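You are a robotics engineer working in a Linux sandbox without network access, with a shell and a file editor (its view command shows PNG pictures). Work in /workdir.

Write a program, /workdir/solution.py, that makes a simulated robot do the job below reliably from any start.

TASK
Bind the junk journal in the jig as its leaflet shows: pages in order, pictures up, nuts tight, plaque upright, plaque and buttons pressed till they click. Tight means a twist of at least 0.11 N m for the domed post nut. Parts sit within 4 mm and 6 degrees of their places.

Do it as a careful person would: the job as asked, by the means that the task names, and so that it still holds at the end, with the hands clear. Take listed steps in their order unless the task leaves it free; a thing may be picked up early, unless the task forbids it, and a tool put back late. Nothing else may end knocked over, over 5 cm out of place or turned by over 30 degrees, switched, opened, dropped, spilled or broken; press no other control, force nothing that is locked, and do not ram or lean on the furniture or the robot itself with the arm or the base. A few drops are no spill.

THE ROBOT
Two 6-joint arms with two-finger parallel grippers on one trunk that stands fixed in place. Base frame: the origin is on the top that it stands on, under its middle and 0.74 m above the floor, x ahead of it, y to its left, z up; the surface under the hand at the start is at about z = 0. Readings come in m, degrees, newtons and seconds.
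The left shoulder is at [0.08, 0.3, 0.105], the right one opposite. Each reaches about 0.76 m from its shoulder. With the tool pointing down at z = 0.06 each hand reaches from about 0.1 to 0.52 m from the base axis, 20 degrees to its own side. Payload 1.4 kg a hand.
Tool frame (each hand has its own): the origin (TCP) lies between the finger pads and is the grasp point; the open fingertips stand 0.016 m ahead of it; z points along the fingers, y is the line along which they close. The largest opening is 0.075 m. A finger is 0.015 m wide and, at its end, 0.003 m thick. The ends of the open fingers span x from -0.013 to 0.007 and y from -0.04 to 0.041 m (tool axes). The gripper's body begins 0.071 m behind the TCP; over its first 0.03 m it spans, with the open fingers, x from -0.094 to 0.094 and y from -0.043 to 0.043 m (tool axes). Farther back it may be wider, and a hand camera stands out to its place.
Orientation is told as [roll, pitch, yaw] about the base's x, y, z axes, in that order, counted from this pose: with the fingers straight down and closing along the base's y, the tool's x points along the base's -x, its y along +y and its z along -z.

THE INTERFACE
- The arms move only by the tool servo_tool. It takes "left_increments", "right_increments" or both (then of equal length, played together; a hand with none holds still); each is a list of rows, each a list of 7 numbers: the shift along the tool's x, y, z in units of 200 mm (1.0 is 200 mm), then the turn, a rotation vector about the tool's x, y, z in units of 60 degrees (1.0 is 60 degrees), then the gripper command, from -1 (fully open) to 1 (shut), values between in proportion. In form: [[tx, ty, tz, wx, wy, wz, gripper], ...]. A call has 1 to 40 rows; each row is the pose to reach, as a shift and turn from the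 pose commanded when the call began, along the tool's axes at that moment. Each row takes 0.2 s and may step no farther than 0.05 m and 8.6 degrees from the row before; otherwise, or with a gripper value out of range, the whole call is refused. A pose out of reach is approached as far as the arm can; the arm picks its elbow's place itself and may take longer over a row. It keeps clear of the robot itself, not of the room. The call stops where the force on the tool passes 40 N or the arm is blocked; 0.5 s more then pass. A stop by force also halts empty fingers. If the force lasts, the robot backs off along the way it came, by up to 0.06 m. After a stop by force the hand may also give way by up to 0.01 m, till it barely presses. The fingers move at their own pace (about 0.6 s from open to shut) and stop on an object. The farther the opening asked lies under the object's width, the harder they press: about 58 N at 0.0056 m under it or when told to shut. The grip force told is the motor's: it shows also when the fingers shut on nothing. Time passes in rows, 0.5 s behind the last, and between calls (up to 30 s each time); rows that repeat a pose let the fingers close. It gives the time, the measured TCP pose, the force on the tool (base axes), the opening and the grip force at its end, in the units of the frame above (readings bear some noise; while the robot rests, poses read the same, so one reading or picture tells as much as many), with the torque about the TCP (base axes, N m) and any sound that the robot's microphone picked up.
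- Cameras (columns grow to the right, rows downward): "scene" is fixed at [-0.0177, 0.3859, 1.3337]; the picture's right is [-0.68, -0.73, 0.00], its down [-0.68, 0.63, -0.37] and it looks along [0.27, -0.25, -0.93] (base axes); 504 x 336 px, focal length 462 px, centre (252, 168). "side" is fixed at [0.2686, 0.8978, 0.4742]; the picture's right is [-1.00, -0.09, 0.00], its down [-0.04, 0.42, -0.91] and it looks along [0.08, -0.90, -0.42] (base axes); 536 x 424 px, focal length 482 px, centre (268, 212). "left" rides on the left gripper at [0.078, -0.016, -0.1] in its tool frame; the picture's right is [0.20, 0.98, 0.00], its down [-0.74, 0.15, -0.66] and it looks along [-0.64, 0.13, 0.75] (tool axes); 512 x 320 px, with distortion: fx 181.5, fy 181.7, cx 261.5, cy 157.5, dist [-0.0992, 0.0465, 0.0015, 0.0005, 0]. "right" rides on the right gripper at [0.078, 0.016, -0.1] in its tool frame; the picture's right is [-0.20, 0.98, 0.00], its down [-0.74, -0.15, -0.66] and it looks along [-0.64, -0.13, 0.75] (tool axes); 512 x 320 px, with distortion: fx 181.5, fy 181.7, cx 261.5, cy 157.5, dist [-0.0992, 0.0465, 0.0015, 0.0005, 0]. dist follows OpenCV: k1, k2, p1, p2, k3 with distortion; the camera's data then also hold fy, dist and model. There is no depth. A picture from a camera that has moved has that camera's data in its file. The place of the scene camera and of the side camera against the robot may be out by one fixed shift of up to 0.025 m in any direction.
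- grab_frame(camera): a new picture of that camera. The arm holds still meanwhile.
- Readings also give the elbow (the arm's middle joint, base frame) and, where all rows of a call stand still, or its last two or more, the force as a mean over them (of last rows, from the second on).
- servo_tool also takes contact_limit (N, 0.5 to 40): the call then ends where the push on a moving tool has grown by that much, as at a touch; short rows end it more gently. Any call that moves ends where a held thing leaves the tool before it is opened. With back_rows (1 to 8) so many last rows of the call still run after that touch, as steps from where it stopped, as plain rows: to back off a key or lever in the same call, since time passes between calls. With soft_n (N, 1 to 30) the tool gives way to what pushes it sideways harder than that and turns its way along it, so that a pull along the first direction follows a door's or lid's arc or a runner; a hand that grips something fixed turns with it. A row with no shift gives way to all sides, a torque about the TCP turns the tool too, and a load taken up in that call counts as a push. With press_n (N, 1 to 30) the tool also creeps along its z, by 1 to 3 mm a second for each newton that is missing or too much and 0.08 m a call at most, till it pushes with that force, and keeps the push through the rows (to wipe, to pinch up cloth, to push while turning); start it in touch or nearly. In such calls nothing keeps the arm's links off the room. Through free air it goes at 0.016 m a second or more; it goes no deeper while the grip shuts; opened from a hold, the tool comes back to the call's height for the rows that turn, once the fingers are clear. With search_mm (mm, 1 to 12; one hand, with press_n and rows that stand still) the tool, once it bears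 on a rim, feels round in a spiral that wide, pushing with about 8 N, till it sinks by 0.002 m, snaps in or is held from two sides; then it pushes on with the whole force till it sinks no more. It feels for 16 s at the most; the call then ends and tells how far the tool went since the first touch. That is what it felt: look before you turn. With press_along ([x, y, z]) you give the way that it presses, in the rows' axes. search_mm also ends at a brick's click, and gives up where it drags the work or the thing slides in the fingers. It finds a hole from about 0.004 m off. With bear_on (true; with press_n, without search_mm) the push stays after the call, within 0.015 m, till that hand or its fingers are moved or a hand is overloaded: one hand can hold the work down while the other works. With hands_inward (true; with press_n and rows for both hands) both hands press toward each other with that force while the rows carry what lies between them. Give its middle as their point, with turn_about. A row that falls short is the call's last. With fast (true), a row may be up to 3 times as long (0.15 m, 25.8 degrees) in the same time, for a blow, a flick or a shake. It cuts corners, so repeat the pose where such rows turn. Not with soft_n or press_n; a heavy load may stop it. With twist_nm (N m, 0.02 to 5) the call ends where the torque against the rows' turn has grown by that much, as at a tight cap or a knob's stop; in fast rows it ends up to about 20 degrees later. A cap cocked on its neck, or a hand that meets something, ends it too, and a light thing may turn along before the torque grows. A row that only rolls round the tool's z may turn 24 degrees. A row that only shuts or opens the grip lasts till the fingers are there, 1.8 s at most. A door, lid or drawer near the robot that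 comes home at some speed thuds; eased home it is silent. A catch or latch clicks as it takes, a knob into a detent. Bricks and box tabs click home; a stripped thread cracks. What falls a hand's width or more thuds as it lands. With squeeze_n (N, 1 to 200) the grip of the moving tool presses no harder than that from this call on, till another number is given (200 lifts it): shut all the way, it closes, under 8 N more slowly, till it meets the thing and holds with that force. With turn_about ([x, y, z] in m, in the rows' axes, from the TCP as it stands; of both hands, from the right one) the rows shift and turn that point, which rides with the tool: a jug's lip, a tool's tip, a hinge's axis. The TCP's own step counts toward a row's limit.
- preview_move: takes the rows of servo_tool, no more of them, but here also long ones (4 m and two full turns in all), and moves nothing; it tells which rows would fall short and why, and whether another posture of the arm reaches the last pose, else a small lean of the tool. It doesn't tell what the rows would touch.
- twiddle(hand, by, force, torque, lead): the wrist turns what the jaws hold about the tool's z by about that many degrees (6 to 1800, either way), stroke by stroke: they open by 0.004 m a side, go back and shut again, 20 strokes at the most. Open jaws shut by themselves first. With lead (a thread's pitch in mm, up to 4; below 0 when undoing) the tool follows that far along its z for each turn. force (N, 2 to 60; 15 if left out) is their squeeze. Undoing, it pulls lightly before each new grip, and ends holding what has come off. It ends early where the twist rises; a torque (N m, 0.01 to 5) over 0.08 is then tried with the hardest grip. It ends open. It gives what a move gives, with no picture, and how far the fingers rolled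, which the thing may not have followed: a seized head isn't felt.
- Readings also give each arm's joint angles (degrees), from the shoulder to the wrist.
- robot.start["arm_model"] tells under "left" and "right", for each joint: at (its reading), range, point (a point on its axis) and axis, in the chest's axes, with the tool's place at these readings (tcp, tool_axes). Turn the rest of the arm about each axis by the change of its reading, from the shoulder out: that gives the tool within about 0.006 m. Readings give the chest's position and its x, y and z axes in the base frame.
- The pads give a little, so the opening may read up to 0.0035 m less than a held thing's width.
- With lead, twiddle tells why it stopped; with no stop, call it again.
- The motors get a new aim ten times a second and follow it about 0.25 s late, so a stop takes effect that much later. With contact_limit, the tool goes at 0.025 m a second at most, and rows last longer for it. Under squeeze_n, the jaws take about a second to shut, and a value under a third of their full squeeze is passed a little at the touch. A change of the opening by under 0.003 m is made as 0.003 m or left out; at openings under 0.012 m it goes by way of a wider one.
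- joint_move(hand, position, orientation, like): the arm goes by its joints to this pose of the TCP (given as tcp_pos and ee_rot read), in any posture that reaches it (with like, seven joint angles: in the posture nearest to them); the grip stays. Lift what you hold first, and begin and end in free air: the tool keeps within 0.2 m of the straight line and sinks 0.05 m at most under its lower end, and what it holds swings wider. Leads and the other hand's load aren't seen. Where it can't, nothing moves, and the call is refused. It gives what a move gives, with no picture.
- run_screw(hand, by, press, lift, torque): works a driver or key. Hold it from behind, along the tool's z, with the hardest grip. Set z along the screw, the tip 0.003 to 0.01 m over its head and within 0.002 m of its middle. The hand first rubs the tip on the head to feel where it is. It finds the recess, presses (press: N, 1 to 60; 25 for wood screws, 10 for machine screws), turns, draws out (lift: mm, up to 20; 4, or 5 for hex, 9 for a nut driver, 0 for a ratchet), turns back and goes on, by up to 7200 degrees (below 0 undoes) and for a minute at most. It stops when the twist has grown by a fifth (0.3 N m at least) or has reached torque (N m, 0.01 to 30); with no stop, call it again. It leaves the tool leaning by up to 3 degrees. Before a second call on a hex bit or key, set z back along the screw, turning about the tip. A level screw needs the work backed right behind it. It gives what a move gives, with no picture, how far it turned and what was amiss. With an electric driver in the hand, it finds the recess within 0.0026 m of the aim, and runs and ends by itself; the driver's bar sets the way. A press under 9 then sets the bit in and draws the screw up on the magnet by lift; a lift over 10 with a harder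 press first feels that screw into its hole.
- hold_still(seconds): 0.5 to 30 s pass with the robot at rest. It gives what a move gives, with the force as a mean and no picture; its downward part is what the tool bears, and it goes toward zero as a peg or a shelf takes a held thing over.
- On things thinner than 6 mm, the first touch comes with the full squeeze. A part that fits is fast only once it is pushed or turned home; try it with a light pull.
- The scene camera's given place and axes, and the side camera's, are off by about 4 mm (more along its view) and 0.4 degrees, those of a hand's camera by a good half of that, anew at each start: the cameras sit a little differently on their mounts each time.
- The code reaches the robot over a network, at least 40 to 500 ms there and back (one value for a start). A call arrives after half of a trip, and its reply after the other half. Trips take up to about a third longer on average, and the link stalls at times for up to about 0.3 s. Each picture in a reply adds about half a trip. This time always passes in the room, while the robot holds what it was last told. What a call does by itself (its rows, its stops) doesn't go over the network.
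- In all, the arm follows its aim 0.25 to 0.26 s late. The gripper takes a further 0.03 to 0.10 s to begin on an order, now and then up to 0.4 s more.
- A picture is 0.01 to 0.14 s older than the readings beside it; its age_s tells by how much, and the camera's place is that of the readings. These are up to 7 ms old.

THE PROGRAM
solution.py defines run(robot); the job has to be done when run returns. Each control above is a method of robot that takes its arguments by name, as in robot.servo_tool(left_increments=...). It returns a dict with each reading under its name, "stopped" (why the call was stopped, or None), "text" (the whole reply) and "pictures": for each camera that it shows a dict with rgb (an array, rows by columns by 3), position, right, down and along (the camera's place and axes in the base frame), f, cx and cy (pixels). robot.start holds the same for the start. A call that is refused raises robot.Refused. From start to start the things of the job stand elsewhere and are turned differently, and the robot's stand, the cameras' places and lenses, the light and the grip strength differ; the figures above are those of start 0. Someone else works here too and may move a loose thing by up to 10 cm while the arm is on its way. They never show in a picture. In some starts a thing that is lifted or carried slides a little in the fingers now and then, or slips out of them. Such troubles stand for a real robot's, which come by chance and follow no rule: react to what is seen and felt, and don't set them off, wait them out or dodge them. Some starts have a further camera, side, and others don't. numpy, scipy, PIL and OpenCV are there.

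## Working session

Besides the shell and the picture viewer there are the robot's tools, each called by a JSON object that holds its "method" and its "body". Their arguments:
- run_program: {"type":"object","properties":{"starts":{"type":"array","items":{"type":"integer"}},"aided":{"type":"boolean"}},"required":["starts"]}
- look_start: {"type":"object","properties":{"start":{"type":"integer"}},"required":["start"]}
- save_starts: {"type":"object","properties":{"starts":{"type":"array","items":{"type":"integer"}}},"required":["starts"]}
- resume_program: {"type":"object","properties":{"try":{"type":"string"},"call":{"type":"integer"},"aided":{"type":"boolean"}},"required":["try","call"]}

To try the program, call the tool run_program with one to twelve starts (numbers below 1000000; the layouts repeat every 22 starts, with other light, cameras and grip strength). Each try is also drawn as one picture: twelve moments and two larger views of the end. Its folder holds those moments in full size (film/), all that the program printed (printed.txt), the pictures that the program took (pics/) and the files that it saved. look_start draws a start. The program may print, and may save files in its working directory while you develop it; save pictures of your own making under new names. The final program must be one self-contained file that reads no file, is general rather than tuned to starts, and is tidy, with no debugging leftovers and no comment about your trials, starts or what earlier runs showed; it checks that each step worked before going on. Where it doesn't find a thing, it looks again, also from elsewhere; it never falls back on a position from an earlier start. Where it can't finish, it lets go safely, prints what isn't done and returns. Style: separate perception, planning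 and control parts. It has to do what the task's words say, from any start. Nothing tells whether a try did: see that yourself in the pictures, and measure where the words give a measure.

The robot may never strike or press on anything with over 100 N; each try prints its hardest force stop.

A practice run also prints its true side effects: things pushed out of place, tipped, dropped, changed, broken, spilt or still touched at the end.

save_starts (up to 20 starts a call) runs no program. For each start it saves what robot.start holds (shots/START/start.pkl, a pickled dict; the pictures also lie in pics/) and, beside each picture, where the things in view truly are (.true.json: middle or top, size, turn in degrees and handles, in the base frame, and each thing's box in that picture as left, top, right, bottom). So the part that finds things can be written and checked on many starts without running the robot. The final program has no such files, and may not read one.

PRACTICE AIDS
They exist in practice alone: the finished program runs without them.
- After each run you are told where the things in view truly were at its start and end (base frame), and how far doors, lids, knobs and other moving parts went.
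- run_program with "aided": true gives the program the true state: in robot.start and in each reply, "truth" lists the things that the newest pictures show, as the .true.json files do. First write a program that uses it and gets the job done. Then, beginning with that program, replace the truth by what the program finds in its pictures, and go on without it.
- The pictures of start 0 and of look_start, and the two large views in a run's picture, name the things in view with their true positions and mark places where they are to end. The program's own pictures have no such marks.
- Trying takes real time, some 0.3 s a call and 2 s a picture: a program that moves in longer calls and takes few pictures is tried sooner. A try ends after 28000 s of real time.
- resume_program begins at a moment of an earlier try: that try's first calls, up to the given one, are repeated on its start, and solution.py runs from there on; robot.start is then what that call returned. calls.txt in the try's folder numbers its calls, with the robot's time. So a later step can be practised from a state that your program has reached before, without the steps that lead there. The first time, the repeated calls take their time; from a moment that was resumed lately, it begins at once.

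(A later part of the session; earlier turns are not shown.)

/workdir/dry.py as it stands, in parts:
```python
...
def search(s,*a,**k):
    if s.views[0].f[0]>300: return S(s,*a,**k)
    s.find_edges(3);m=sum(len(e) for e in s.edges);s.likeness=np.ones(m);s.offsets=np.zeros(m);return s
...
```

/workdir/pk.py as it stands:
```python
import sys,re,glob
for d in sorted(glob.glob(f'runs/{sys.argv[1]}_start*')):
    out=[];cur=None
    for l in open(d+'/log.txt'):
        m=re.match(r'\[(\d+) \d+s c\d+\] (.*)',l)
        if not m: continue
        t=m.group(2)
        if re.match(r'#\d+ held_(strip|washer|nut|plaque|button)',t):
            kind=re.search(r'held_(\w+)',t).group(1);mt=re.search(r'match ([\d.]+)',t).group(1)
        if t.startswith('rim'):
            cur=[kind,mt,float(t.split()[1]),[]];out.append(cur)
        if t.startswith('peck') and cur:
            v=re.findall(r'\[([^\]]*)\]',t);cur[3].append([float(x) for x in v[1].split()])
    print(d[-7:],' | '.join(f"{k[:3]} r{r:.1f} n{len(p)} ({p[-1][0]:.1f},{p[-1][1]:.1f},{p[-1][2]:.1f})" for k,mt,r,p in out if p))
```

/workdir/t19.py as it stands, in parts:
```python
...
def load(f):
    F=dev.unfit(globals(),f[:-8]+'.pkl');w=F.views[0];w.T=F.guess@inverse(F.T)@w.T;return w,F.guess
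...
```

```bash
cd /workdir; python pk.py 024; grep -nE "rim|peck|held_nut|AGAIN" runs/024_start47/log.txt | sed -n '/held_nut/,$p' | cut -c1-170 | head -50
```

```text
start44 str r0.2 n1 (-0.6,-1.1,-8.8) | was r0.9 n4 (0.1,-0.7,-3.8) | was r-0.5 n9 (0.8,0.2,-0.1) | was r-0.1 n5 (1.3,-0.9,-7.7) | nut r-1.1 n9 (-0.4,1.3,0.3) | nut r0.0 n1 (2.2,0.7,-2.7) | nut r-2.4 n9 (-0.3,1.1,0.2) | nut r-2.9 n9 (-1.3,-2.4,0.1) | nut r-2.7 n9 (-0.2,-0.2,0.1) | nut r-1.9 n4 (-1.0,-1.3,-2.7) | pla r-2.3 n1 (-0.0,-0.8,-1.7) | but r-3.5 n5 (0.2,2.4,-1.9) | but r-3.8 n1 (1.6,-0.8,-1.7)
start45 
start46 
start47 str r-1.2 n1 (-0.2,-2.0,-8.2) | was r-2.5 n3 (0.6,-0.3,-4.4) | was r-1.6 n9 (-0.4,-0.0,-0.1) | was r-1.3 n1 (1.6,-0.0,-5.0) | nut r-1.9 n2 (0.9,-1.9,-2.7) | nut r-1.2 n9 (1.6,-0.3,0.4) | nut r-4.7 n9 (1.0,-1.0,0.3) | nut r-1.6 n9 (7.3,-2.0,0.3) | nut r-8.8 n1 (-0.4,-0.1,-7.8)
start48 str r0.7 n5 (0.4,-1.0,-9.4) | was r1.0 n1 (-0.1,-1.7,-6.9) | was r-0.2 n9 (-0.1,0.2,0.1) | was r0.7 n1 (1.5,-0.3,-5.6) | nut r0.4 n1 (0.7,-1.3,-2.6) | nut r0.1 n1 (-0.4,-1.7,-2.8) | pla r-1.5 n1 (0.0,-1.3,-1.7) | but r-1.9 n1 (0.7,-1.2,-1.9) | but r-3.1 n9 (0.7,-0.9,-0.1) | but r-2.2 n1 (1.7,-1.3,-1.8)
start49 str r0.4 n1 (-0.1,-1.7,-8.7) | was r0.7 n1 (0.1,-0.6,-7.7) | was r-0.3 n9 (1.7,1.2,-0.3) | was r-0.9 n9 (0.6,0.8,-0.1) | was r-1.8 n9 (2.4,-1.0,-6.0) | nut r0.1 n2 (1.2,-0.7,-2.5) | nut r-1.0 n2 (1.2,-0.9,-2.7) | pla r-1.3 n1 (-0.0,-1.4,-2.0) | but r-2.6 n2 (0.5,-1.7,-1.7) | but r-0.7 n1 (-0.7,-1.1,-1.9)
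start50 str r-1.8 n1 (-0.3,-0.6,-5.7) | was r-1.5 n1 (0.1,0.3,-3.7) | was r-0.9 n1 (1.1,-0.1,-4.8) | nut r0.1 n9 (-0.4,-0.4,-2.7) | nut r0.4 n2 (0.3,0.5,-2.4) | pla r-1.2 n9 (1.0,0.4,0.2) | pla r-1.5 n1 (0.9,0.3,-1.6) | but r0.1 n1 (0.2,-0.1,-1.6) | but r-0.9 n1 (1.3,-1.6,-1.7)
start51 str r-1.7 n1 (-0.8,0.2,-8.6) | was r-2.5 n3 (1.0,-0.1,-6.1) | was r-2.2 n2 (1.1,-1.0,-6.4) | nut r-1.9 n1 (1.2,-1.7,-2.8) | nut r-0.3 n3 (-1.0,2.1,-2.3) | pla r-1.9 n2 (0.9,1.2,-1.6) | but r-1.5 n1 (0.2,-0.8,-2.2) | but r-1.5 n1 (0.8,-0.4,-1.7)
start52 str r-0.1 n1 (0.1,-1.2,-9.0) | was r0.2 n1 (-0.3,-0.2,-7.0) | was r-0.7 n9 (1.3,-0.7,-0.1) | was r-6.6 n9 (0.6,-2.1,-1.0) | was r-2.4 n9 (0.5,-1.3,-0.3)
start53 str r-1.4 n1 (-0.2,-1.4,-7.6) | was r-1.8 n1 (0.6,0.1,-4.4) | was r-1.7 n2 (0.8,-2.0,-4.7) | nut r-0.5 n1 (1.1,-0.2,-2.7) | nut r0.1 n3 (0.9,0.3,-3.0) | pla r-0.9 n2 (1.5,1.7,-1.9) | but r-1.2 n9 (2.0,-1.0,-0.0) | but r-2.6 n9 (0.6,-0.9,-1.8) | but r-1.8 n1 (0.2,-1.1,-1.8)
start54 str r0.0 n2 (0.3,-1.9,-9.1) | was r-0.3 n1 (-0.3,-1.4,-6.6) | was r-0.0 n1 (-0.3,-0.5,-7.2) | nut r-0.4 n1 (0.3,-1.1,-2.4) | nut r-0.5 n1 (0.4,-0.2,-2.9) | pla r-1.8 n9 (-0.6,-0.8,0.9) | pla r-0.8 n2 (0.2,1.2,-1.8) | but r-2.5 n2 (1.4,0.3,-2.0) | but r-2.4 n1 (0.0,-1.6,-2.0)
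828:[775 1752s c73] #180 held_nut match 0.43/19 d [0.7 0.1 0. ] [-0. -0.  0.] tilt 0.581 [0.43, 0.42]
830:[776 1756s c73] rim -1.909 [2.2, -2.8, 9.7]
832:[777 1759s c73] peck [0. 0. 0.] [-0.8 -1.2  0.1] [1.5, -1.4, 7.9]
834:[778 1764s c73] peck [0.2 0.2 0. ] [ 0.9 -1.9 -2.7] [-2.3, 1.9, 1.4]
882:[840 1973s c77] AGAIN the left arm was stopped: stopped in row 6 (left hand): the held thing left the tool; the commanded pose is now the measured one 
883:[840 1973s c77] AGAIN the left hand has lost what it held 
915:[871 2048s c88] #195 held_nut match 0.23/25 d [0.3 1.2 0.1] [-0.  0.  0.] tilt 0.193 [0.23, 0.3]
917:[872 2052s c88] rim -1.184 [2.8, -1.8, 7.6]
919:[873 2056s c88] peck [0. 0. 0.] [ 1.3 -2.   0.2] [4.5, -0.7, 8.7]
921:[874 2060s c88] peck [0. 0. 0.] [ 1.8 -0.8  0.6] [3.8, -1.4, 3.8]
923:[875 2065s c88] peck [-0.2  0.   0. ] [ 1.5 -0.1  0.6] [4.5, -2.3, 5.3]
925:[876 2070s c88] peck [-0.5  0.   0. ] [1.7 0.2 0.4] [1.6, -1.2, 2.8]
927:[877 2075s c88] peck [-0.5  0.   0. ] [1.5 0.4 0.7] [3.3, -2.3, 5.6]
929:[878 2079s c88] peck [-0.5  0.   0. ] [1.6 0.3 0.6] [3.5, -0.8, 5.6]
931:[879 2084s c88] peck [-0.5  0.   0. ] [0.7 0.8 0.3] [3.4, -1.8, 5.6]
933:[880 2089s c88] peck [-0.8 -0.2  0. ] [ 1.3 -0.7  0.4] [3.7, -1.5, 5.0]
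935:[881 2094s c88] peck [-0.8 -0.2  0. ] [ 1.6 -0.3  0.4] [3.9, -2.3, 5.7]
939:[883 2096s c89] #197 held_nut match 0.27/24 d [0.4 1.6 0.1] [-0.  0.  0.] tilt 0.350 [0.27, 0.3]
941:[884 2100s c89] rim -4.748 [3.0, -1.1, 6.8]
943:[885 2103s c89] peck [0. 0. 0.] [ 1.  -1.9 -0.1] [4.6, -3.0, 8.6]
945:[886 2108s c89] peck [0.  0.2 0. ] [ 1.  -1.5  0.6] [4.2, -3.6, 5.2]
947:[887 2112s c89] peck [-0.2  0.2  0. ] [ 1.2 -1.   0.3] [2.0, -2.7, 3.8]
949:[888 2117s c89] peck [-0.2  0.2  0. ] [ 1.1 -1.2  0.3] [1.3, -2.8, 4.4]
951:[889 2122s c89] peck [-0.2  0.5  0. ] [ 1.  -1.   0.5] [1.0, -2.6, 3.9]
953:[890 2127s c89] peck [-0.2  0.5  0. ] [ 0.8 -1.4  0.5] [3.8, -2.5, 4.1]
955:[891 2131s c89] peck [-0.2  0.5  0. ] [ 1.1 -1.2  0.6] [6.1, -3.7, 5.8]
957:[892 2136s c89] peck [-0.5  0.5  0. ] [ 1.2 -1.4  0.3] [4.1, -3.3, 6.4]
959:[893 2141s c89] peck [-0.5  0.5  0. ] [ 1.  -1.   0.3] [2.9, -3.0, 5.5]
962:[895 2143s c90] #199 held_nut match 0.25/25 d [ 0.  -0.2 -0. ] [-0.  0.  0.] tilt 0.729 [0.25, 0.27]
964:[896 2148s c90] rim -1.624 [2.9, -1.5, 7.5]
966:[897 2151s c90] peck [0. 0. 0.] [ 4.9 -3.1 -0. ] [3.9, -0.3, 8.5]
968:[898 2156s c90] peck [0. 0. 0.] [ 5.1 -1.   0.6] [2.1, -1.8, 3.5]
970:[899 2161s c90] peck [0. 0. 0.] [ 6.2 -1.5  0.5] [4.0, -3.3, 5.4]
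972:[900 2166s c90] peck [0. 0. 0.] [ 7.4 -2.  -0.1] [1.3, -2.1, 3.1]
974:[901 2171s c90] peck [0. 0. 0.] [ 7.6 -1.8 -0.2] [0.9, -1.4, 2.6]
976:[902 2176s c90] peck [0. 0. 0.] [ 6.3 -0.9  0.6] [3.6, -1.3, 4.3]
978:[903 2181s c90] peck [0. 0. 0.] [ 6.  -0.5  0.4] [2.7, -1.5, 4.7]
980:[904 2186s c90] peck [0. 0. 0.] [ 6.3 -1.9  0.5] [4.5, -2.1, 6.0]
982:[905 2192s c90] peck [0. 0. 0.] [ 7.3 -2.   0.3] [4.2, -2.0, 5.6]
984:[906 2194s c90] AGAIN the nut doesn't go on 
1007:[930 2248s c97] #205 held_nut match 0.42/25 d [-0.   0.7 -0.1] [ 0.  0. -0.] tilt 0.378 [0.42, 0.44]
1009:[931 2252s c97] rim -8.803 [-0.3, -0.8, -0.2]
1011:[932 2255s c97] peck [0. 0. 0.] [-0.4 -0.1 -7.8] [0.8, 0.4, 0.5]
```

```bash
cd /workdir; grep -E "rim|peck|held_washer|AGAIN" runs/024_start52/log.txt | sed -n '/held_washer/,$p' | cut -c1-170 | head -60; cat t40.py
```

```text
[673 1549s c52] #147 held_washer match 0.39/28 d [ 0.1 -0.3 -0. ] [ 0. -0.  0.] tilt 0.341 [0.39, 0.4]
[674 1554s c52] rim 0.186 [2.3, -3.0, 11.7]
[675 1557s c52] peck [0. 0. 0.] [-0.3 -0.2 -7. ] [2.0, 0.3, 3.9]
[692 1595s c55] #153 held_washer match 0.37/31 d [-0.4 -1.2  0.1] [ 0. -0.  0.] tilt 0.185 [0.37, 0.42]
[693 1600s c55] rim -0.729 [2.4, -1.5, 8.1]
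[694 1603s c55] peck [0. 0. 0.] [ 1.2 -0.7 -0.3] [0.9, -0.2, 7.0]
[695 1608s c55] peck [-0.5  0.2  0. ] [ 0.1 -0.2  0. ] [-4.4, 2.1, 2.4]
[696 1613s c55] peck [-0.5  1.   0. ] [ 1.6 -0.3  0.1] [-2.3, 1.7, 3.2]
[697 1618s c55] peck [-0.5  1.   0. ] [ 1.  -0.3 -0.1] [-3.0, 1.7, 2.3]
[698 1622s c55] peck [-0.8  1.   0. ] [ 1.6 -0.8 -0.2] [-0.8, 1.1, 3.7]
[699 1627s c55] peck [-0.8  1.   0. ] [ 1.5 -0.9 -0.1] [-0.8, 1.6, 4.6]
[700 1632s c55] peck [-0.8  1.   0. ] [ 0.6 -1.4 -0.1] [-0.8, 1.4, 4.4]
[701 1637s c55] peck [-0.8  1.   0. ] [ 1.2 -0.7 -0.1] [-3.9, 1.9, 2.4]
[702 1642s c55] peck [-0.8  1.   0. ] [ 1.3 -0.7 -0.1] [-2.1, 1.2, 3.1]
[704 1644s c55] #155 held_washer match 0.27/34 d [ 0.4 -0.4  0. ] [-0. -0.  0.] tilt 0.486 [0.27, 0.26]
[705 1648s c55] rim -6.626 [0.4, 1.1, 1.6]
[706 1651s c55] peck [0. 0. 0.] [ 0.8 -0.5 -1.4] [3.0, -1.9, 7.2]
[707 1656s c56] peck [-0.5  0.5  0. ] [-0.1 -1.9 -1.1] [-3.2, 2.5, 2.5]
[708 1661s c56] peck [-0.5  0.5  0. ] [ 0.6 -1.3 -1. ] [-4.1, 1.7, 1.4]
[709 1666s c56] peck [-0.5  0.5  0. ] [ 0.7 -1.7 -1. ] [-1.8, 0.8, 3.5]
[710 1670s c56] peck [-0.5  0.5  0. ] [ 0.2 -2.2 -1.1] [-2.6, 2.1, 3.0]
[711 1675s c56] peck [-0.5  0.5  0. ] [ 0.4 -1.9 -1.2] [-3.9, 2.0, 1.9]
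[712 1680s c56] peck [-0.5  0.5  0. ] [ 0.4 -2.4 -1.1] [-0.4, 1.5, 3.7]
[713 1685s c56] peck [-0.5  0.5  0. ] [ 0.6 -2.1 -1.1] [-1.7, 1.1, 3.8]
[714 1690s c56] peck [-0.5  0.5  0. ] [ 0.6 -2.1 -1. ] [-0.6, 0.2, 4.3]
[716 1692s c56] #157 held_washer match 0.27/34 d [ 0.4 -0.1  0. ] [ 0. -0. -0.] tilt 0.547 [0.27, 0.27]
[717 1697s c56] rim -2.395 [1.6, -1.4, 8.1]
[718 1700s c56] peck [0. 0. 0.] [ 0.3 -0.7  0. ] [4.0, -1.4, 8.2]
[719 1705s c56] peck [-0.2  0.8  0. ] [ 0.8 -1.3  0. ] [-1.0, 2.1, 3.8]
[720 1710s c56] peck [-0.2  0.8  0. ] [ 0.7 -1.6  0. ] [-4.3, 1.3, 3.4]
[721 1714s c56] peck [-0.2  0.8  0. ] [ 0.7 -1.5  0.1] [-3.9, 2.7, 3.3]
[722 1719s c57] peck [-0.2  0.8  0. ] [ 2.1 -0.1 -0.1] [-3.1, 1.7, 2.0]
[723 1724s c57] peck [-0.5  0.8  0. ] [ 1.1  0.2 -0.1] [-2.3, 2.3, 3.9]
[724 1729s c57] peck [-0.8  0.5  0. ] [ 0.8 -0.8 -0.4] [-3.6, 1.8, 2.6]
[725 1734s c57] peck [-0.8  0.5  0. ] [ 0.7 -1.3 -0.2] [-2.2, 2.1, 4.1]
[726 1738s c57] peck [-0.8  0.8  0. ] [ 0.5 -1.3 -0.3] [-2.6, 1.4, 2.8]
[727 1741s c57] AGAIN the washer doesn't go on 
[737 1766s c62] AGAIN no hand can take the washer where it lies 
[743 1793s c67] AGAIN no hand can take the washer where it lies 
[750 1823s c71] AGAIN no hand can take the washer where it lies 
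import sys,re,glob,dev,numpy as np
G={'DEV':{}};dev.load(G);globals().update(G)
rows=[]
for d in sorted(glob.glob(f'runs/{sys.argv[1]}_start*')):
    try: pl=dev.restore(G,None,d[5:],'s11')
    except Exception: continue
    L=open(d+'/log.txt').read().splitlines();cur=None;out=[]
    for l in L:
        m=re.match(r'\[(\d+) \d+s c\d+\] (.*)',l)
        if not m: continue
        t=m.group(2)
        if t.startswith('grasp '): hand=t.split()[2]
        m=re.match(r'#(\d+) held_(strip|washer|nut|plaque|button)',t)
        if m: n,kind=int(m[1]),m[2]
        if t.startswith('rim'): cur=dict(run=d,n=n,kind=kind,hand=hand,rim=float(t.split()[1]),p=[]);out.append(cur)
        if t.startswith('peck') and cur: cur['p'].append([[float(x) for x in v.split()] for v in re.findall(r'\[([^\]]*)\]',t)[:2]])
    for c in out:
        f=dev.unfit(G,f"{d}/f/{c['n']:03d}.pkl");v=f.views[0];M=pl.arms[c['hand']].model
        tool=v.T@inverse(M.mount);h=apply(inverse(tool),part_middle(Part(c['kind'],f.T)))*1e3
        land=np.array(c['p'][-1][1]);ok=land[2]<-1.5
        c.update(h=h,ok=ok,land=land,lt=tool[:3,:3].T@np.r_[land[:2],0],yaw=yaw_of(tool),zdir=tool[:3,2])
        print(d[-2:],c['n'],c['kind'][:3],c['hand'][0],'inhand',h.round(1),'rim',c['rim'],'n',len(c['p']),'landed(tool)',c['lt'][:2].round(1) if ok else '-', 'yaw',round(c['yaw']),'lean',round(np.degrees(np.arccos(-tool[2,2]))))
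    rows+=out
import pickle;pickle.dump(rows,open('/tmp/rows.pkl','wb'))
```

```bash
cd /workdir; for s in 47 54; do n=$(grep -n "left the tool" runs/024_start$s/replies.txt | head -1 | cut -d: -f1); sed -n "$((n-5)),$((n+1))p" runs/024_start$s/replies.txt | cut -c1-260; echo; done; grep -l "left the tool" runs/*/replies.txt; grep -c . runs/024_start54/log.txt; grep -A28 "lost what it held" runs/024_start54/log.txt | grep -v " move " | cut -c1-200
```

```text
834 servo_tool left {'left_increments': 3} t 1964.0 stop None p [0.4645, 0.1515, 0.0198] F [1.6, -0.6, 3.2] M [-0.05, 0.0, -0.01] o 0.0319 0.0 []
835 servo_tool left {'left_increments': 3} t 1965.4 stop None p [0.4661, 0.1508, 0.0246] F [1.9, 0.0, -0.3] M [-0.01, 0.0, -0.04] o 0.032 0.0 []
837 servo_tool left {'left_increments': 2} t 1967.1 stop None p [0.4662, 0.1509, 0.0245] F [0.5, 0.2, -0.2] M [0.01, 0.05, -0.03] o 0.0186 57.2 []
838 servo_tool left {'left_increments': 4} t 1968.7 stop None p [0.4654, 0.1499, 0.0329] F [1.6, 0.0, -1.7] M [-0.05, -0.01, 0.02] o 0.0186 57.2 []
839 servo_tool left {'left_increments': 5} t 1970.5 stop None p [0.4653, 0.1498, 0.0671] F [-0.5, -0.7, -2.0] M [-0.05, 0.01, 0.01] o 0.0186 57.2 []
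840 servo_tool left {'left_increments': 19} t 1973.0 stop stopped in row 6 (left hand): the held thing left the tool; the commanded pose is now the measured one p [0.4279, 0.1192, 0.172] F [0.1, 0.2, -0.6] M [0.01, 0.02, -0.01] o 0.0 43.1 ['stopped in row 6 (l
841 servo_tool left {'left_increments': 2} t 1974.3 stop None p [0.4281, 0.1195, 0.172] F [0.6, 0.5, 0.2] M [0.0, 0.03, 0.01] o 0.032 0.1 []

683 servo_tool left {'left_increments': 3} t 1466.3 stop None p [0.1211, 0.1712, 0.016] F [-0.3, -0.7, 7.6] M [0.14, -0.07, 0.03] o 0.032 0.4 []
684 servo_tool left {'left_increments': 2} t 1467.4 stop None p [0.1196, 0.1717, 0.0189] F [-0.8, 0.8, -1.8] M [-0.02, -0.04, 0.0] o 0.032 0.1 []
686 servo_tool left {'left_increments': 2} t 1468.8 stop None p [0.1202, 0.1708, 0.0192] F [-0.3, 0.8, 1.3] M [-0.02, 0.02, 0.01] o 0.018 54.2 []
687 servo_tool left {'left_increments': 4} t 1470.2 stop None p [0.1198, 0.1707, 0.0315] F [0.2, 1.2, -1.7] M [-0.04, -0.06, -0.04] o 0.018 53.5 []
688 servo_tool left {'left_increments': 6} t 1472.0 stop None p [0.12, 0.1712, 0.0697] F [-0.2, 1.1, -2.1] M [-0.01, -0.05, -0.01] o 0.0112 0.0 []
689 servo_tool left {'left_increments': 28} t 1473.0 stop stopped in row 1 (left hand): the held thing left the tool; the commanded pose is now the measured one p [0.1207, 0.1704, 0.0701] F [0.3, -1.2, -0.1] M [0.01, 0.01, -0.01] o 0.0 42.2 ['stopped in row 1 
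690 servo_tool left {'left_increments': 2} t 1474.2 stop None p [0.1206, 0.1704, 0.0701] F [0.7, -0.1, 0.6] M [-0.03, 0.0, 0.0] o 0.032 0.0 []

runs/024_start47/replies.txt
runs/024_start54/replies.txt
974
[689 1473s c68] AGAIN the left hand has lost what it held 
[695 1483s c69] #162 lying_nut match 0.58/26 d [-1.4  1.5  0. ] [0. 0. 0.] 0 [439.1 389.2   0. ]
[695 1483s c70] grasp nut left True tip [0.   0.   2.75] tool z [ 0.  0. -1.]
[698 1489s c70] #163 ready_nut match 0.56/27 d [-0.6 -0.2 -0. ] [0. 0. 0.]
[701 1494s c70] touch gap 2.759 rise -0.571 short [ 0.3316 -0.1552 -2.9293]
[703 1495s c70] #164 at_nut [-0.5369 -1.4134  0.703 ]
[704 1496s c70] gripped 0.019 54.200
[708 1505s c71] #165 jig match 0.43/595 d [-0.3  0.1 -0.4] [-0.2 -0.   0. ]
[708 1505s c71] learnt left left over [0.0011 0.1871] zero [ 0.2  0.2 -0.1 -2.8 -0.4  1. ] seat [ 0.0008  0.0012 -0.0046]
[708 1505s c71] #166 held_nut match 0.44/28 d [ 0.  -0.8  0.1] [-0.  0.  0.] tilt 0.279 [0.44, 0.42]
[709 1509s c71] rim -0.441 [1.0, -1.5, 10.1]
[710 1512s c71] peck [0. 0. 0.] [ 0.3 -1.1 -2.4] [0.7, -0.2, 5.8]
[711 1516s c71] stroke 112 0 [ 120 -112] [-0.2  0.9  3.8] [-0.08, 0.07, 0.06]
[715 1532s c71] stroke 344 0 [ 120 -112] [0.3 1.2 4. ] [-0.15, 0.07, 0.06]
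```

```bash
cd /workdir; for d in runs/024_start*; do echo $d $(grep -E "held_(ledger|blue|red|green|pink|yellow|purple|cover|strip|washer|nut|plaque|button)" $d/log.txt | python3 -c "
import sys,re
o=[]
for l in sys.stdin:
    v=re.findall(r'\[([^\]]*)\]',l);d=[float(x) for x in v[1].split()];a=[float(x) for x in v[2].split()]
    if max(map(abs,d))>3.5 or max(map(abs,a))>3.5: o.append((v[0].split()[0],re.search('held_(\w+)',l)[1],d,a))
print(o)"); done | cut -c1-700
```

```text
runs/024_start44 [('315', 'pink', [4.2, -1.1, 0.5], [-0.2, -0.0, 0.2]), ('430', 'purple', [-4.1, -1.6, -1.7], [0.1, -0.2, -0.1]), ('546', 'cover', [-6.0, -1.5, 0.1], [0.0, 0.0, -0.3]), ('558', 'cover', [5.0, 0.1, 1.7], [-0.2, 0.1, 0.5])]
runs/024_start45 [('119', 'ledger', [0.6, -4.7, -0.3], [0.4, -0.1, 0.0]), ('472', 'ledger', [-0.3, -2.6, 3.4], [-0.6, 0.1, -9.5])]
runs/024_start46 []
runs/024_start47 [('637', 'cover', [-3.9, 0.3, 1.5], [0.1, 0.1, -0.7]), ('648', 'cover', [4.4, -7.0, 0.3], [-0.2, 0.1, 4.5])]
runs/024_start48 [('417', 'purple', [3.6, -0.9, 2.7], [-0.5, 0.4, 0.6])]
runs/024_start49 [('56', 'blue', [3.8, 0.0, -1.5], [0.2, -0.1, -0.4]), ('219', 'green', [3.6, -1.9, 0.6], [-0.1, -0.0, 0.3]), ('282', 'ledger', [-14.0, 9.6, 0.0], [-0.0, 0.2, -1.1]), ('344', 'pink', [-4.5, 0.6, 0.6], [-0.1, 0.2, 0.5]), ('385', 'ledger', [3.5, -4.3, 2.2], [-0.1, 0.1, 0.1]), ('436', 'yellow', [3.0, -3.6, 0.4], [0.1, 0.1, 0.1]), ('446', 'yellow', [-4.6, -1.5, -1.7], [-0.3, 0.6, 0.0]), ('506', 'purple', [-6.1, 0.1, 1.0], [-0.2, 0.5, 0.2]), ('517', 'purple', [3.8, 1.1, 2.7], [-0.6, 0.1, 0.6])]
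runs/024_start50 [('352', 'ledger', [-4.4, -3.1, 0.8], [-0.2, 0.1, -0.1]), ('405', 'pink', [-0.4, -3.6, 2.1], [-0.2, 0.2, 0.3]), ('449', 'ledger', [-6.3, -0.8, -1.2], [-0.1, 0.1, -0.1]), ('609', 'ledger', [-5.0, -2.7, 0.8], [-0.2, 0.0, -3.7]), ('639', 'cover', [-1.4, -3.7, 1.0], [-0.2, 0.2, 0.5])]
runs/024_start51 [('106', 'ledger', [-4.1, -2.2, 0.6], [-0.1, 0.2, -0.3]), ('374', 'ledger', [-5.1, -0.6, -0.3], [0.2, 0.2, -0.5]), ('429', 'yellow', [-4.7, -2.9, 0.6], [-0.1, 0.1, -0.3]), ('465', 'purple', [-5.2, -3.2, -3.4], [0.0, 0.2, -0.1]), ('569', 'cover', [-1.5, -3.7, -0.2], [-0.3, 0.0, 0.1])]
runs/024_start52 [('59', 'blue', [3.8, 0.9, 2.3], [0.2, 0.3, 0.3]), ('272', 'ledger', [3.6, -0.9, 2.4], [-0.1, 0.0, 0.7])]
runs/024_start53 [('55', 'blue', [-4.1, -1.0, 2.8], [0.2, -0.2, 0.3]), ('268', 'pink', [-3.7, -0.1, -1.3], [-0.3, -0.0, -0.3]), ('279', 'pink', [3.7, 2.6, 1.1], [-0.3, 0.1, 0.4])]
runs/024_start54 [('117', 'ledger', [-6.1, -2.8, 0.4], [-0.2, 0.0, 1.0]), ('128', 'ledger', [4.2, 2.4, 1.4], [-0.3, -0.1, 0.4]), ('476', 'purple', [-3.6, -1.3, 2.7], [-0.3, 0.4, -0.2]), ('487', 'purple', [4.6, 0.1, 0.8], [-0.1, -0.1, 1.0]), ('563', 'cover', [-5.5, 2.3, -0.1], [0.0, -0.1, -2.0])]<string>:6: SyntaxWarning: invalid escape sequence '\w'
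<string>:6: SyntaxWarning: invalid escape sequence '\w'
<string>:6: SyntaxWarning: invalid escape sequence '\w'
<string>:6: SyntaxWarning: invalid escape sequence '\w'
<string>:6: SyntaxWarning: invalid escape sequence '\w'
<string>:6: SyntaxWarning: invalid escape sequence '\w'
<string>:6: SyntaxWarning: invalid escape sequence '\w'
<string>:6: SyntaxWarning: invalid escape sequence '\w'
<string>:6: SyntaxWarning: invalid escape sequence '\w'
<string>:6: SyntaxWarning: invalid escape sequence '\w'
<string>:6: SyntaxWarning: invalid escape sequence '\w'
```

```bash
cd /workdir; grep -nE "risen|AGAIN|slot|rack|GAVE" runs/024_start45/log.txt | sed -n '/slot match.* 2$/,$p' | cut -c1-130 | head -70; python3 - <<'E'
import json
t=json.load(open('/workdir/shots/1/pics/000_scene.true.json'))['things']
for x in t: print({k:v for k,v in x.items() if k in('name','centre','middle','top','tilt','yaw','turn','size')})
E
```

```text
398:[381 834s c32] #83 slot match 0.32/93 d [0.  0.  5.1] [ 0.  -4.4 -0. ] 2
402:[385 839s c32] risen 0.001 rocks 0
404:[386 840s c32] risen 0.002 rocks 1
406:[387 842s c32] risen 0.002 rocks 2
408:[388 844s c32] risen 0.001 rocks 3
410:[389 846s c32] risen 0.001 rocks 4
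412:[390 849s c32] risen 0.002 rocks 5
414:[391 852s c32] risen 0.002 rocks 6
416:[392 855s c32] risen 0.002 rocks 7
418:[393 858s c32] AGAIN the ledger sheet sticks in its slot 
422:[399 870s c33] #84 findrack match 0.45/419 d [-1.3  9.1  1.5] [0.4 0.3 0.1]
425:[403 880s c33] #85 rack match 0.56/341 d [-2.9 -0.6 -0.2] [-0.   0.2 -0.1]
426:[403 880s c33] #86 slot match 0.36/94 d [-0.   0.   5.5] [ 0.  -4.7 -0. ] 2
430:[407 886s c33] risen 0.001 rocks 0
432:[408 887s c33] risen 0.001 rocks 1
434:[409 889s c33] risen 0.001 rocks 2
436:[410 892s c33] risen 0.002 rocks 3
438:[411 894s c33] risen 0.001 rocks 4
440:[412 896s c33] risen 0.001 rocks 5
442:[413 899s c33] risen 0.002 rocks 6
444:[414 902s c33] risen 0.002 rocks 7
446:[415 905s c33] AGAIN the ledger sheet sticks in its slot 
450:[421 920s c35] #87 findrack match 0.40/426 d [-0.   8.2  2.5] [0.3 0.2 0.5]
452:[425 933s c36] #88 rack match 0.33/293 d [-1.5 -4.6  3.2] [ 0.2  0.3 -0.5]
453:[425 933s c36] #89 slot match 0.21/83 d [-0.  -0.7  5.7] [ 0.  -4.4  0. ] 2
454:[425 933s c36] AGAIN the ledger sheet isn't where it was 
458:[430 945s c37] #90 findrack match 0.39/418 d [ 0.  -0.6  2.3] [ 0.3  0.2 -0.1]
461:[434 959s c38] #91 rack match 0.54/342 d [-3.4 -0.  -0.2] [ 0.1  0.2 -0.1]
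462:[434 959s c38] #92 slot match 0.38/94 d [-0.   0.   5.2] [-0.  -4.6  0. ] 2
466:[438 965s c38] risen 0.001 rocks 0
468:[439 966s c38] risen 0.001 rocks 1
470:[440 968s c38] risen 0.001 rocks 2
472:[441 970s c38] risen 0.001 rocks 3
474:[442 973s c38] risen 0.002 rocks 4
476:[443 975s c38] risen 0.002 rocks 5
478:[444 978s c38] risen 0.002 rocks 6
480:[445 981s c38] risen 0.002 rocks 7
482:[446 984s c38] AGAIN the ledger sheet sticks in its slot 
486:[452 999s c40] #93 findrack match 0.39/418 d [-0.4  7.5  2.6] [ 0.4  0.2 -0.4]
488:[455 1006s c40] #94 rack match 0.40/273 d [ 1.2 -2.2  1.1] [ 0.2 -0.1 -0.7]
489:[455 1006s c40] #95 slot match 0.50/80 d [ 0.  -0.   6.1] [-0.  -4.6 -0. ] 2
493:[459 1011s c40] risen 0.000 rocks 0
495:[460 1012s c40] risen 0.003 rocks 1
497:[461 1014s c40] risen 0.007 rocks 2
499:[462 1016s c40] risen 0.010 rocks 3
501:[463 1018s c40] risen 0.012 rocks 4
503:[464 1021s c40] risen 0.016 rocks 5
505:[465 1024s c40] risen 0.019 rocks 6
507:[466 1027s c40] risen 0.032 rocks 0
540:[500 1099s c43] #103 rack match 0.06/360 d [ 3.6  1.5 -0.2] [ 0.1 -0.1  0.4]
541:[500 1099s c43] #104 slot match 0.17/89 d [ 0.   0.1 -3. ] [ 0.   2.4 -0. ] 5
542:[500 1099s c43] AGAIN the yellow sheet isn't where it was 
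546:[505 1111s c45] #105 findrack match 0.12/370 d [-15.2   6.    0.9] [0.1 0.3 0.1]
548:[507 1121s c46] #106 findrack match 0.26/322 d [ 0.3 -0.4  0.6] [ 0.   0.  -1.1]
550:[509 1128s c48] #107 findrack match 0.18/241 d [ 0.3 -3.2 -1.6] [ 0.   0.  -1.3]
552:[511 1134s c49] #108 findrack match 0.25/274 d [-0.3 -2.4  1. ] [0.  0.  3.4]
553:[511 1134s c49] GAVE UP Traceback (most recent call last):
567:    persist(self.pick, self.leave_in_rack, 5)
572:  File "/workdir/src/h_sheets.py", line 59, in leave_in_rack
573:    self.place.find_rack()
575:  File "/workdir/src/g_task.py", line 72, in find_rack
576:    raise Trouble("the rack was not found")
577:<run_path>.Trouble: the rack was not found
{'name': 'blue card page', 'centre': [0.373, -0.212, 0.098], 'size': [0.096, 0.136, 0.001], 'yaw': -83.0, 'tilt': 84}
{'name': 'ledger page', 'centre': [0.222, -0.234, 0.074], 'size': [0.096, 0.136, 0.001], 'yaw': -83.0, 'tilt': 84}
{'name': 'red card page', 'centre': [0.449, -0.203, 0.11], 'size': [0.096, 0.136, 0.001], 'yaw': -83.0, 'tilt': 84}
{'name': 'green card page', 'centre': [0.323, -0.219, 0.09], 'size': [0.096, 0.136, 0.001], 'yaw': -83.0, 'tilt': 84}
{'name': 'ledger page', 'centre': [0.247, -0.229, 0.078], 'size': [0.096, 0.136, 0.001], 'yaw': -83.0, 'tilt': 84}
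{'name': 'pink card page', 'centre': [0.424, -0.206, 0.106], 'size': [0.096, 0.136, 0.001], 'yaw': -83.0, 'tilt': 84}
{'name': 'ledger page', 'centre': [0.267, -0.226, 0.082], 'size': [0.096, 0.136, 0.001], 'yaw': -83.0, 'tilt': 88}
{'name': 'yellow card page', 'centre': [0.348, -0.215, 0.094], 'size': [0.096, 0.136, 0.001], 'yaw': -83.0, 'tilt': 84}
{'name': 'purple card page', 'centre': [0.399, -0.209, 0.102], 'size': [0.096, 0.136, 0.001], 'yaw': -83.0, 'tilt': 84}
{'name': 'ledger page', 'centre': [0.298, -0.224, 0.086], 'size': [0.096, 0.136, 0.001], 'yaw': -83.0, 'tilt': 84}
{'name': 'front cover', 'centre': [0.466, -0.198, 0.117], 'size': [0.102, 0.142, 0.007], 'yaw': -82.0, 'tilt': 90}
{'name': 'spine strip', 'centre': [0.31, 0.275, 0.018], 'size': [0.022, 0.142, 0.004], 'yaw': -90.0, 'tilt': 0}
{'name': 'brass washer', 'centre': [0.35, 0.195, 0.018], 'size': [0.018, 0.018, 0.002], 'yaw': 90.0, 'tilt': 0}
{'name': 'brass washer', 'centre': [0.305, 0.195, 0.018], 'size': [0.018, 0.018, 0.002], 'yaw': 90.0, 'tilt': 0}
{'name': 'domed post nut', 'centre': [0.389, 0.128, 0.009], 'size': [0.02, 0.019, 0.017], 'yaw': 15.0, 'tilt': 0}
{'name': 'snap button', 'centre': [0.091, 0.093, 0.004], 'size': [0.021, 0.021, 0.008], 'yaw': -178.0, 'tilt': 0}
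```

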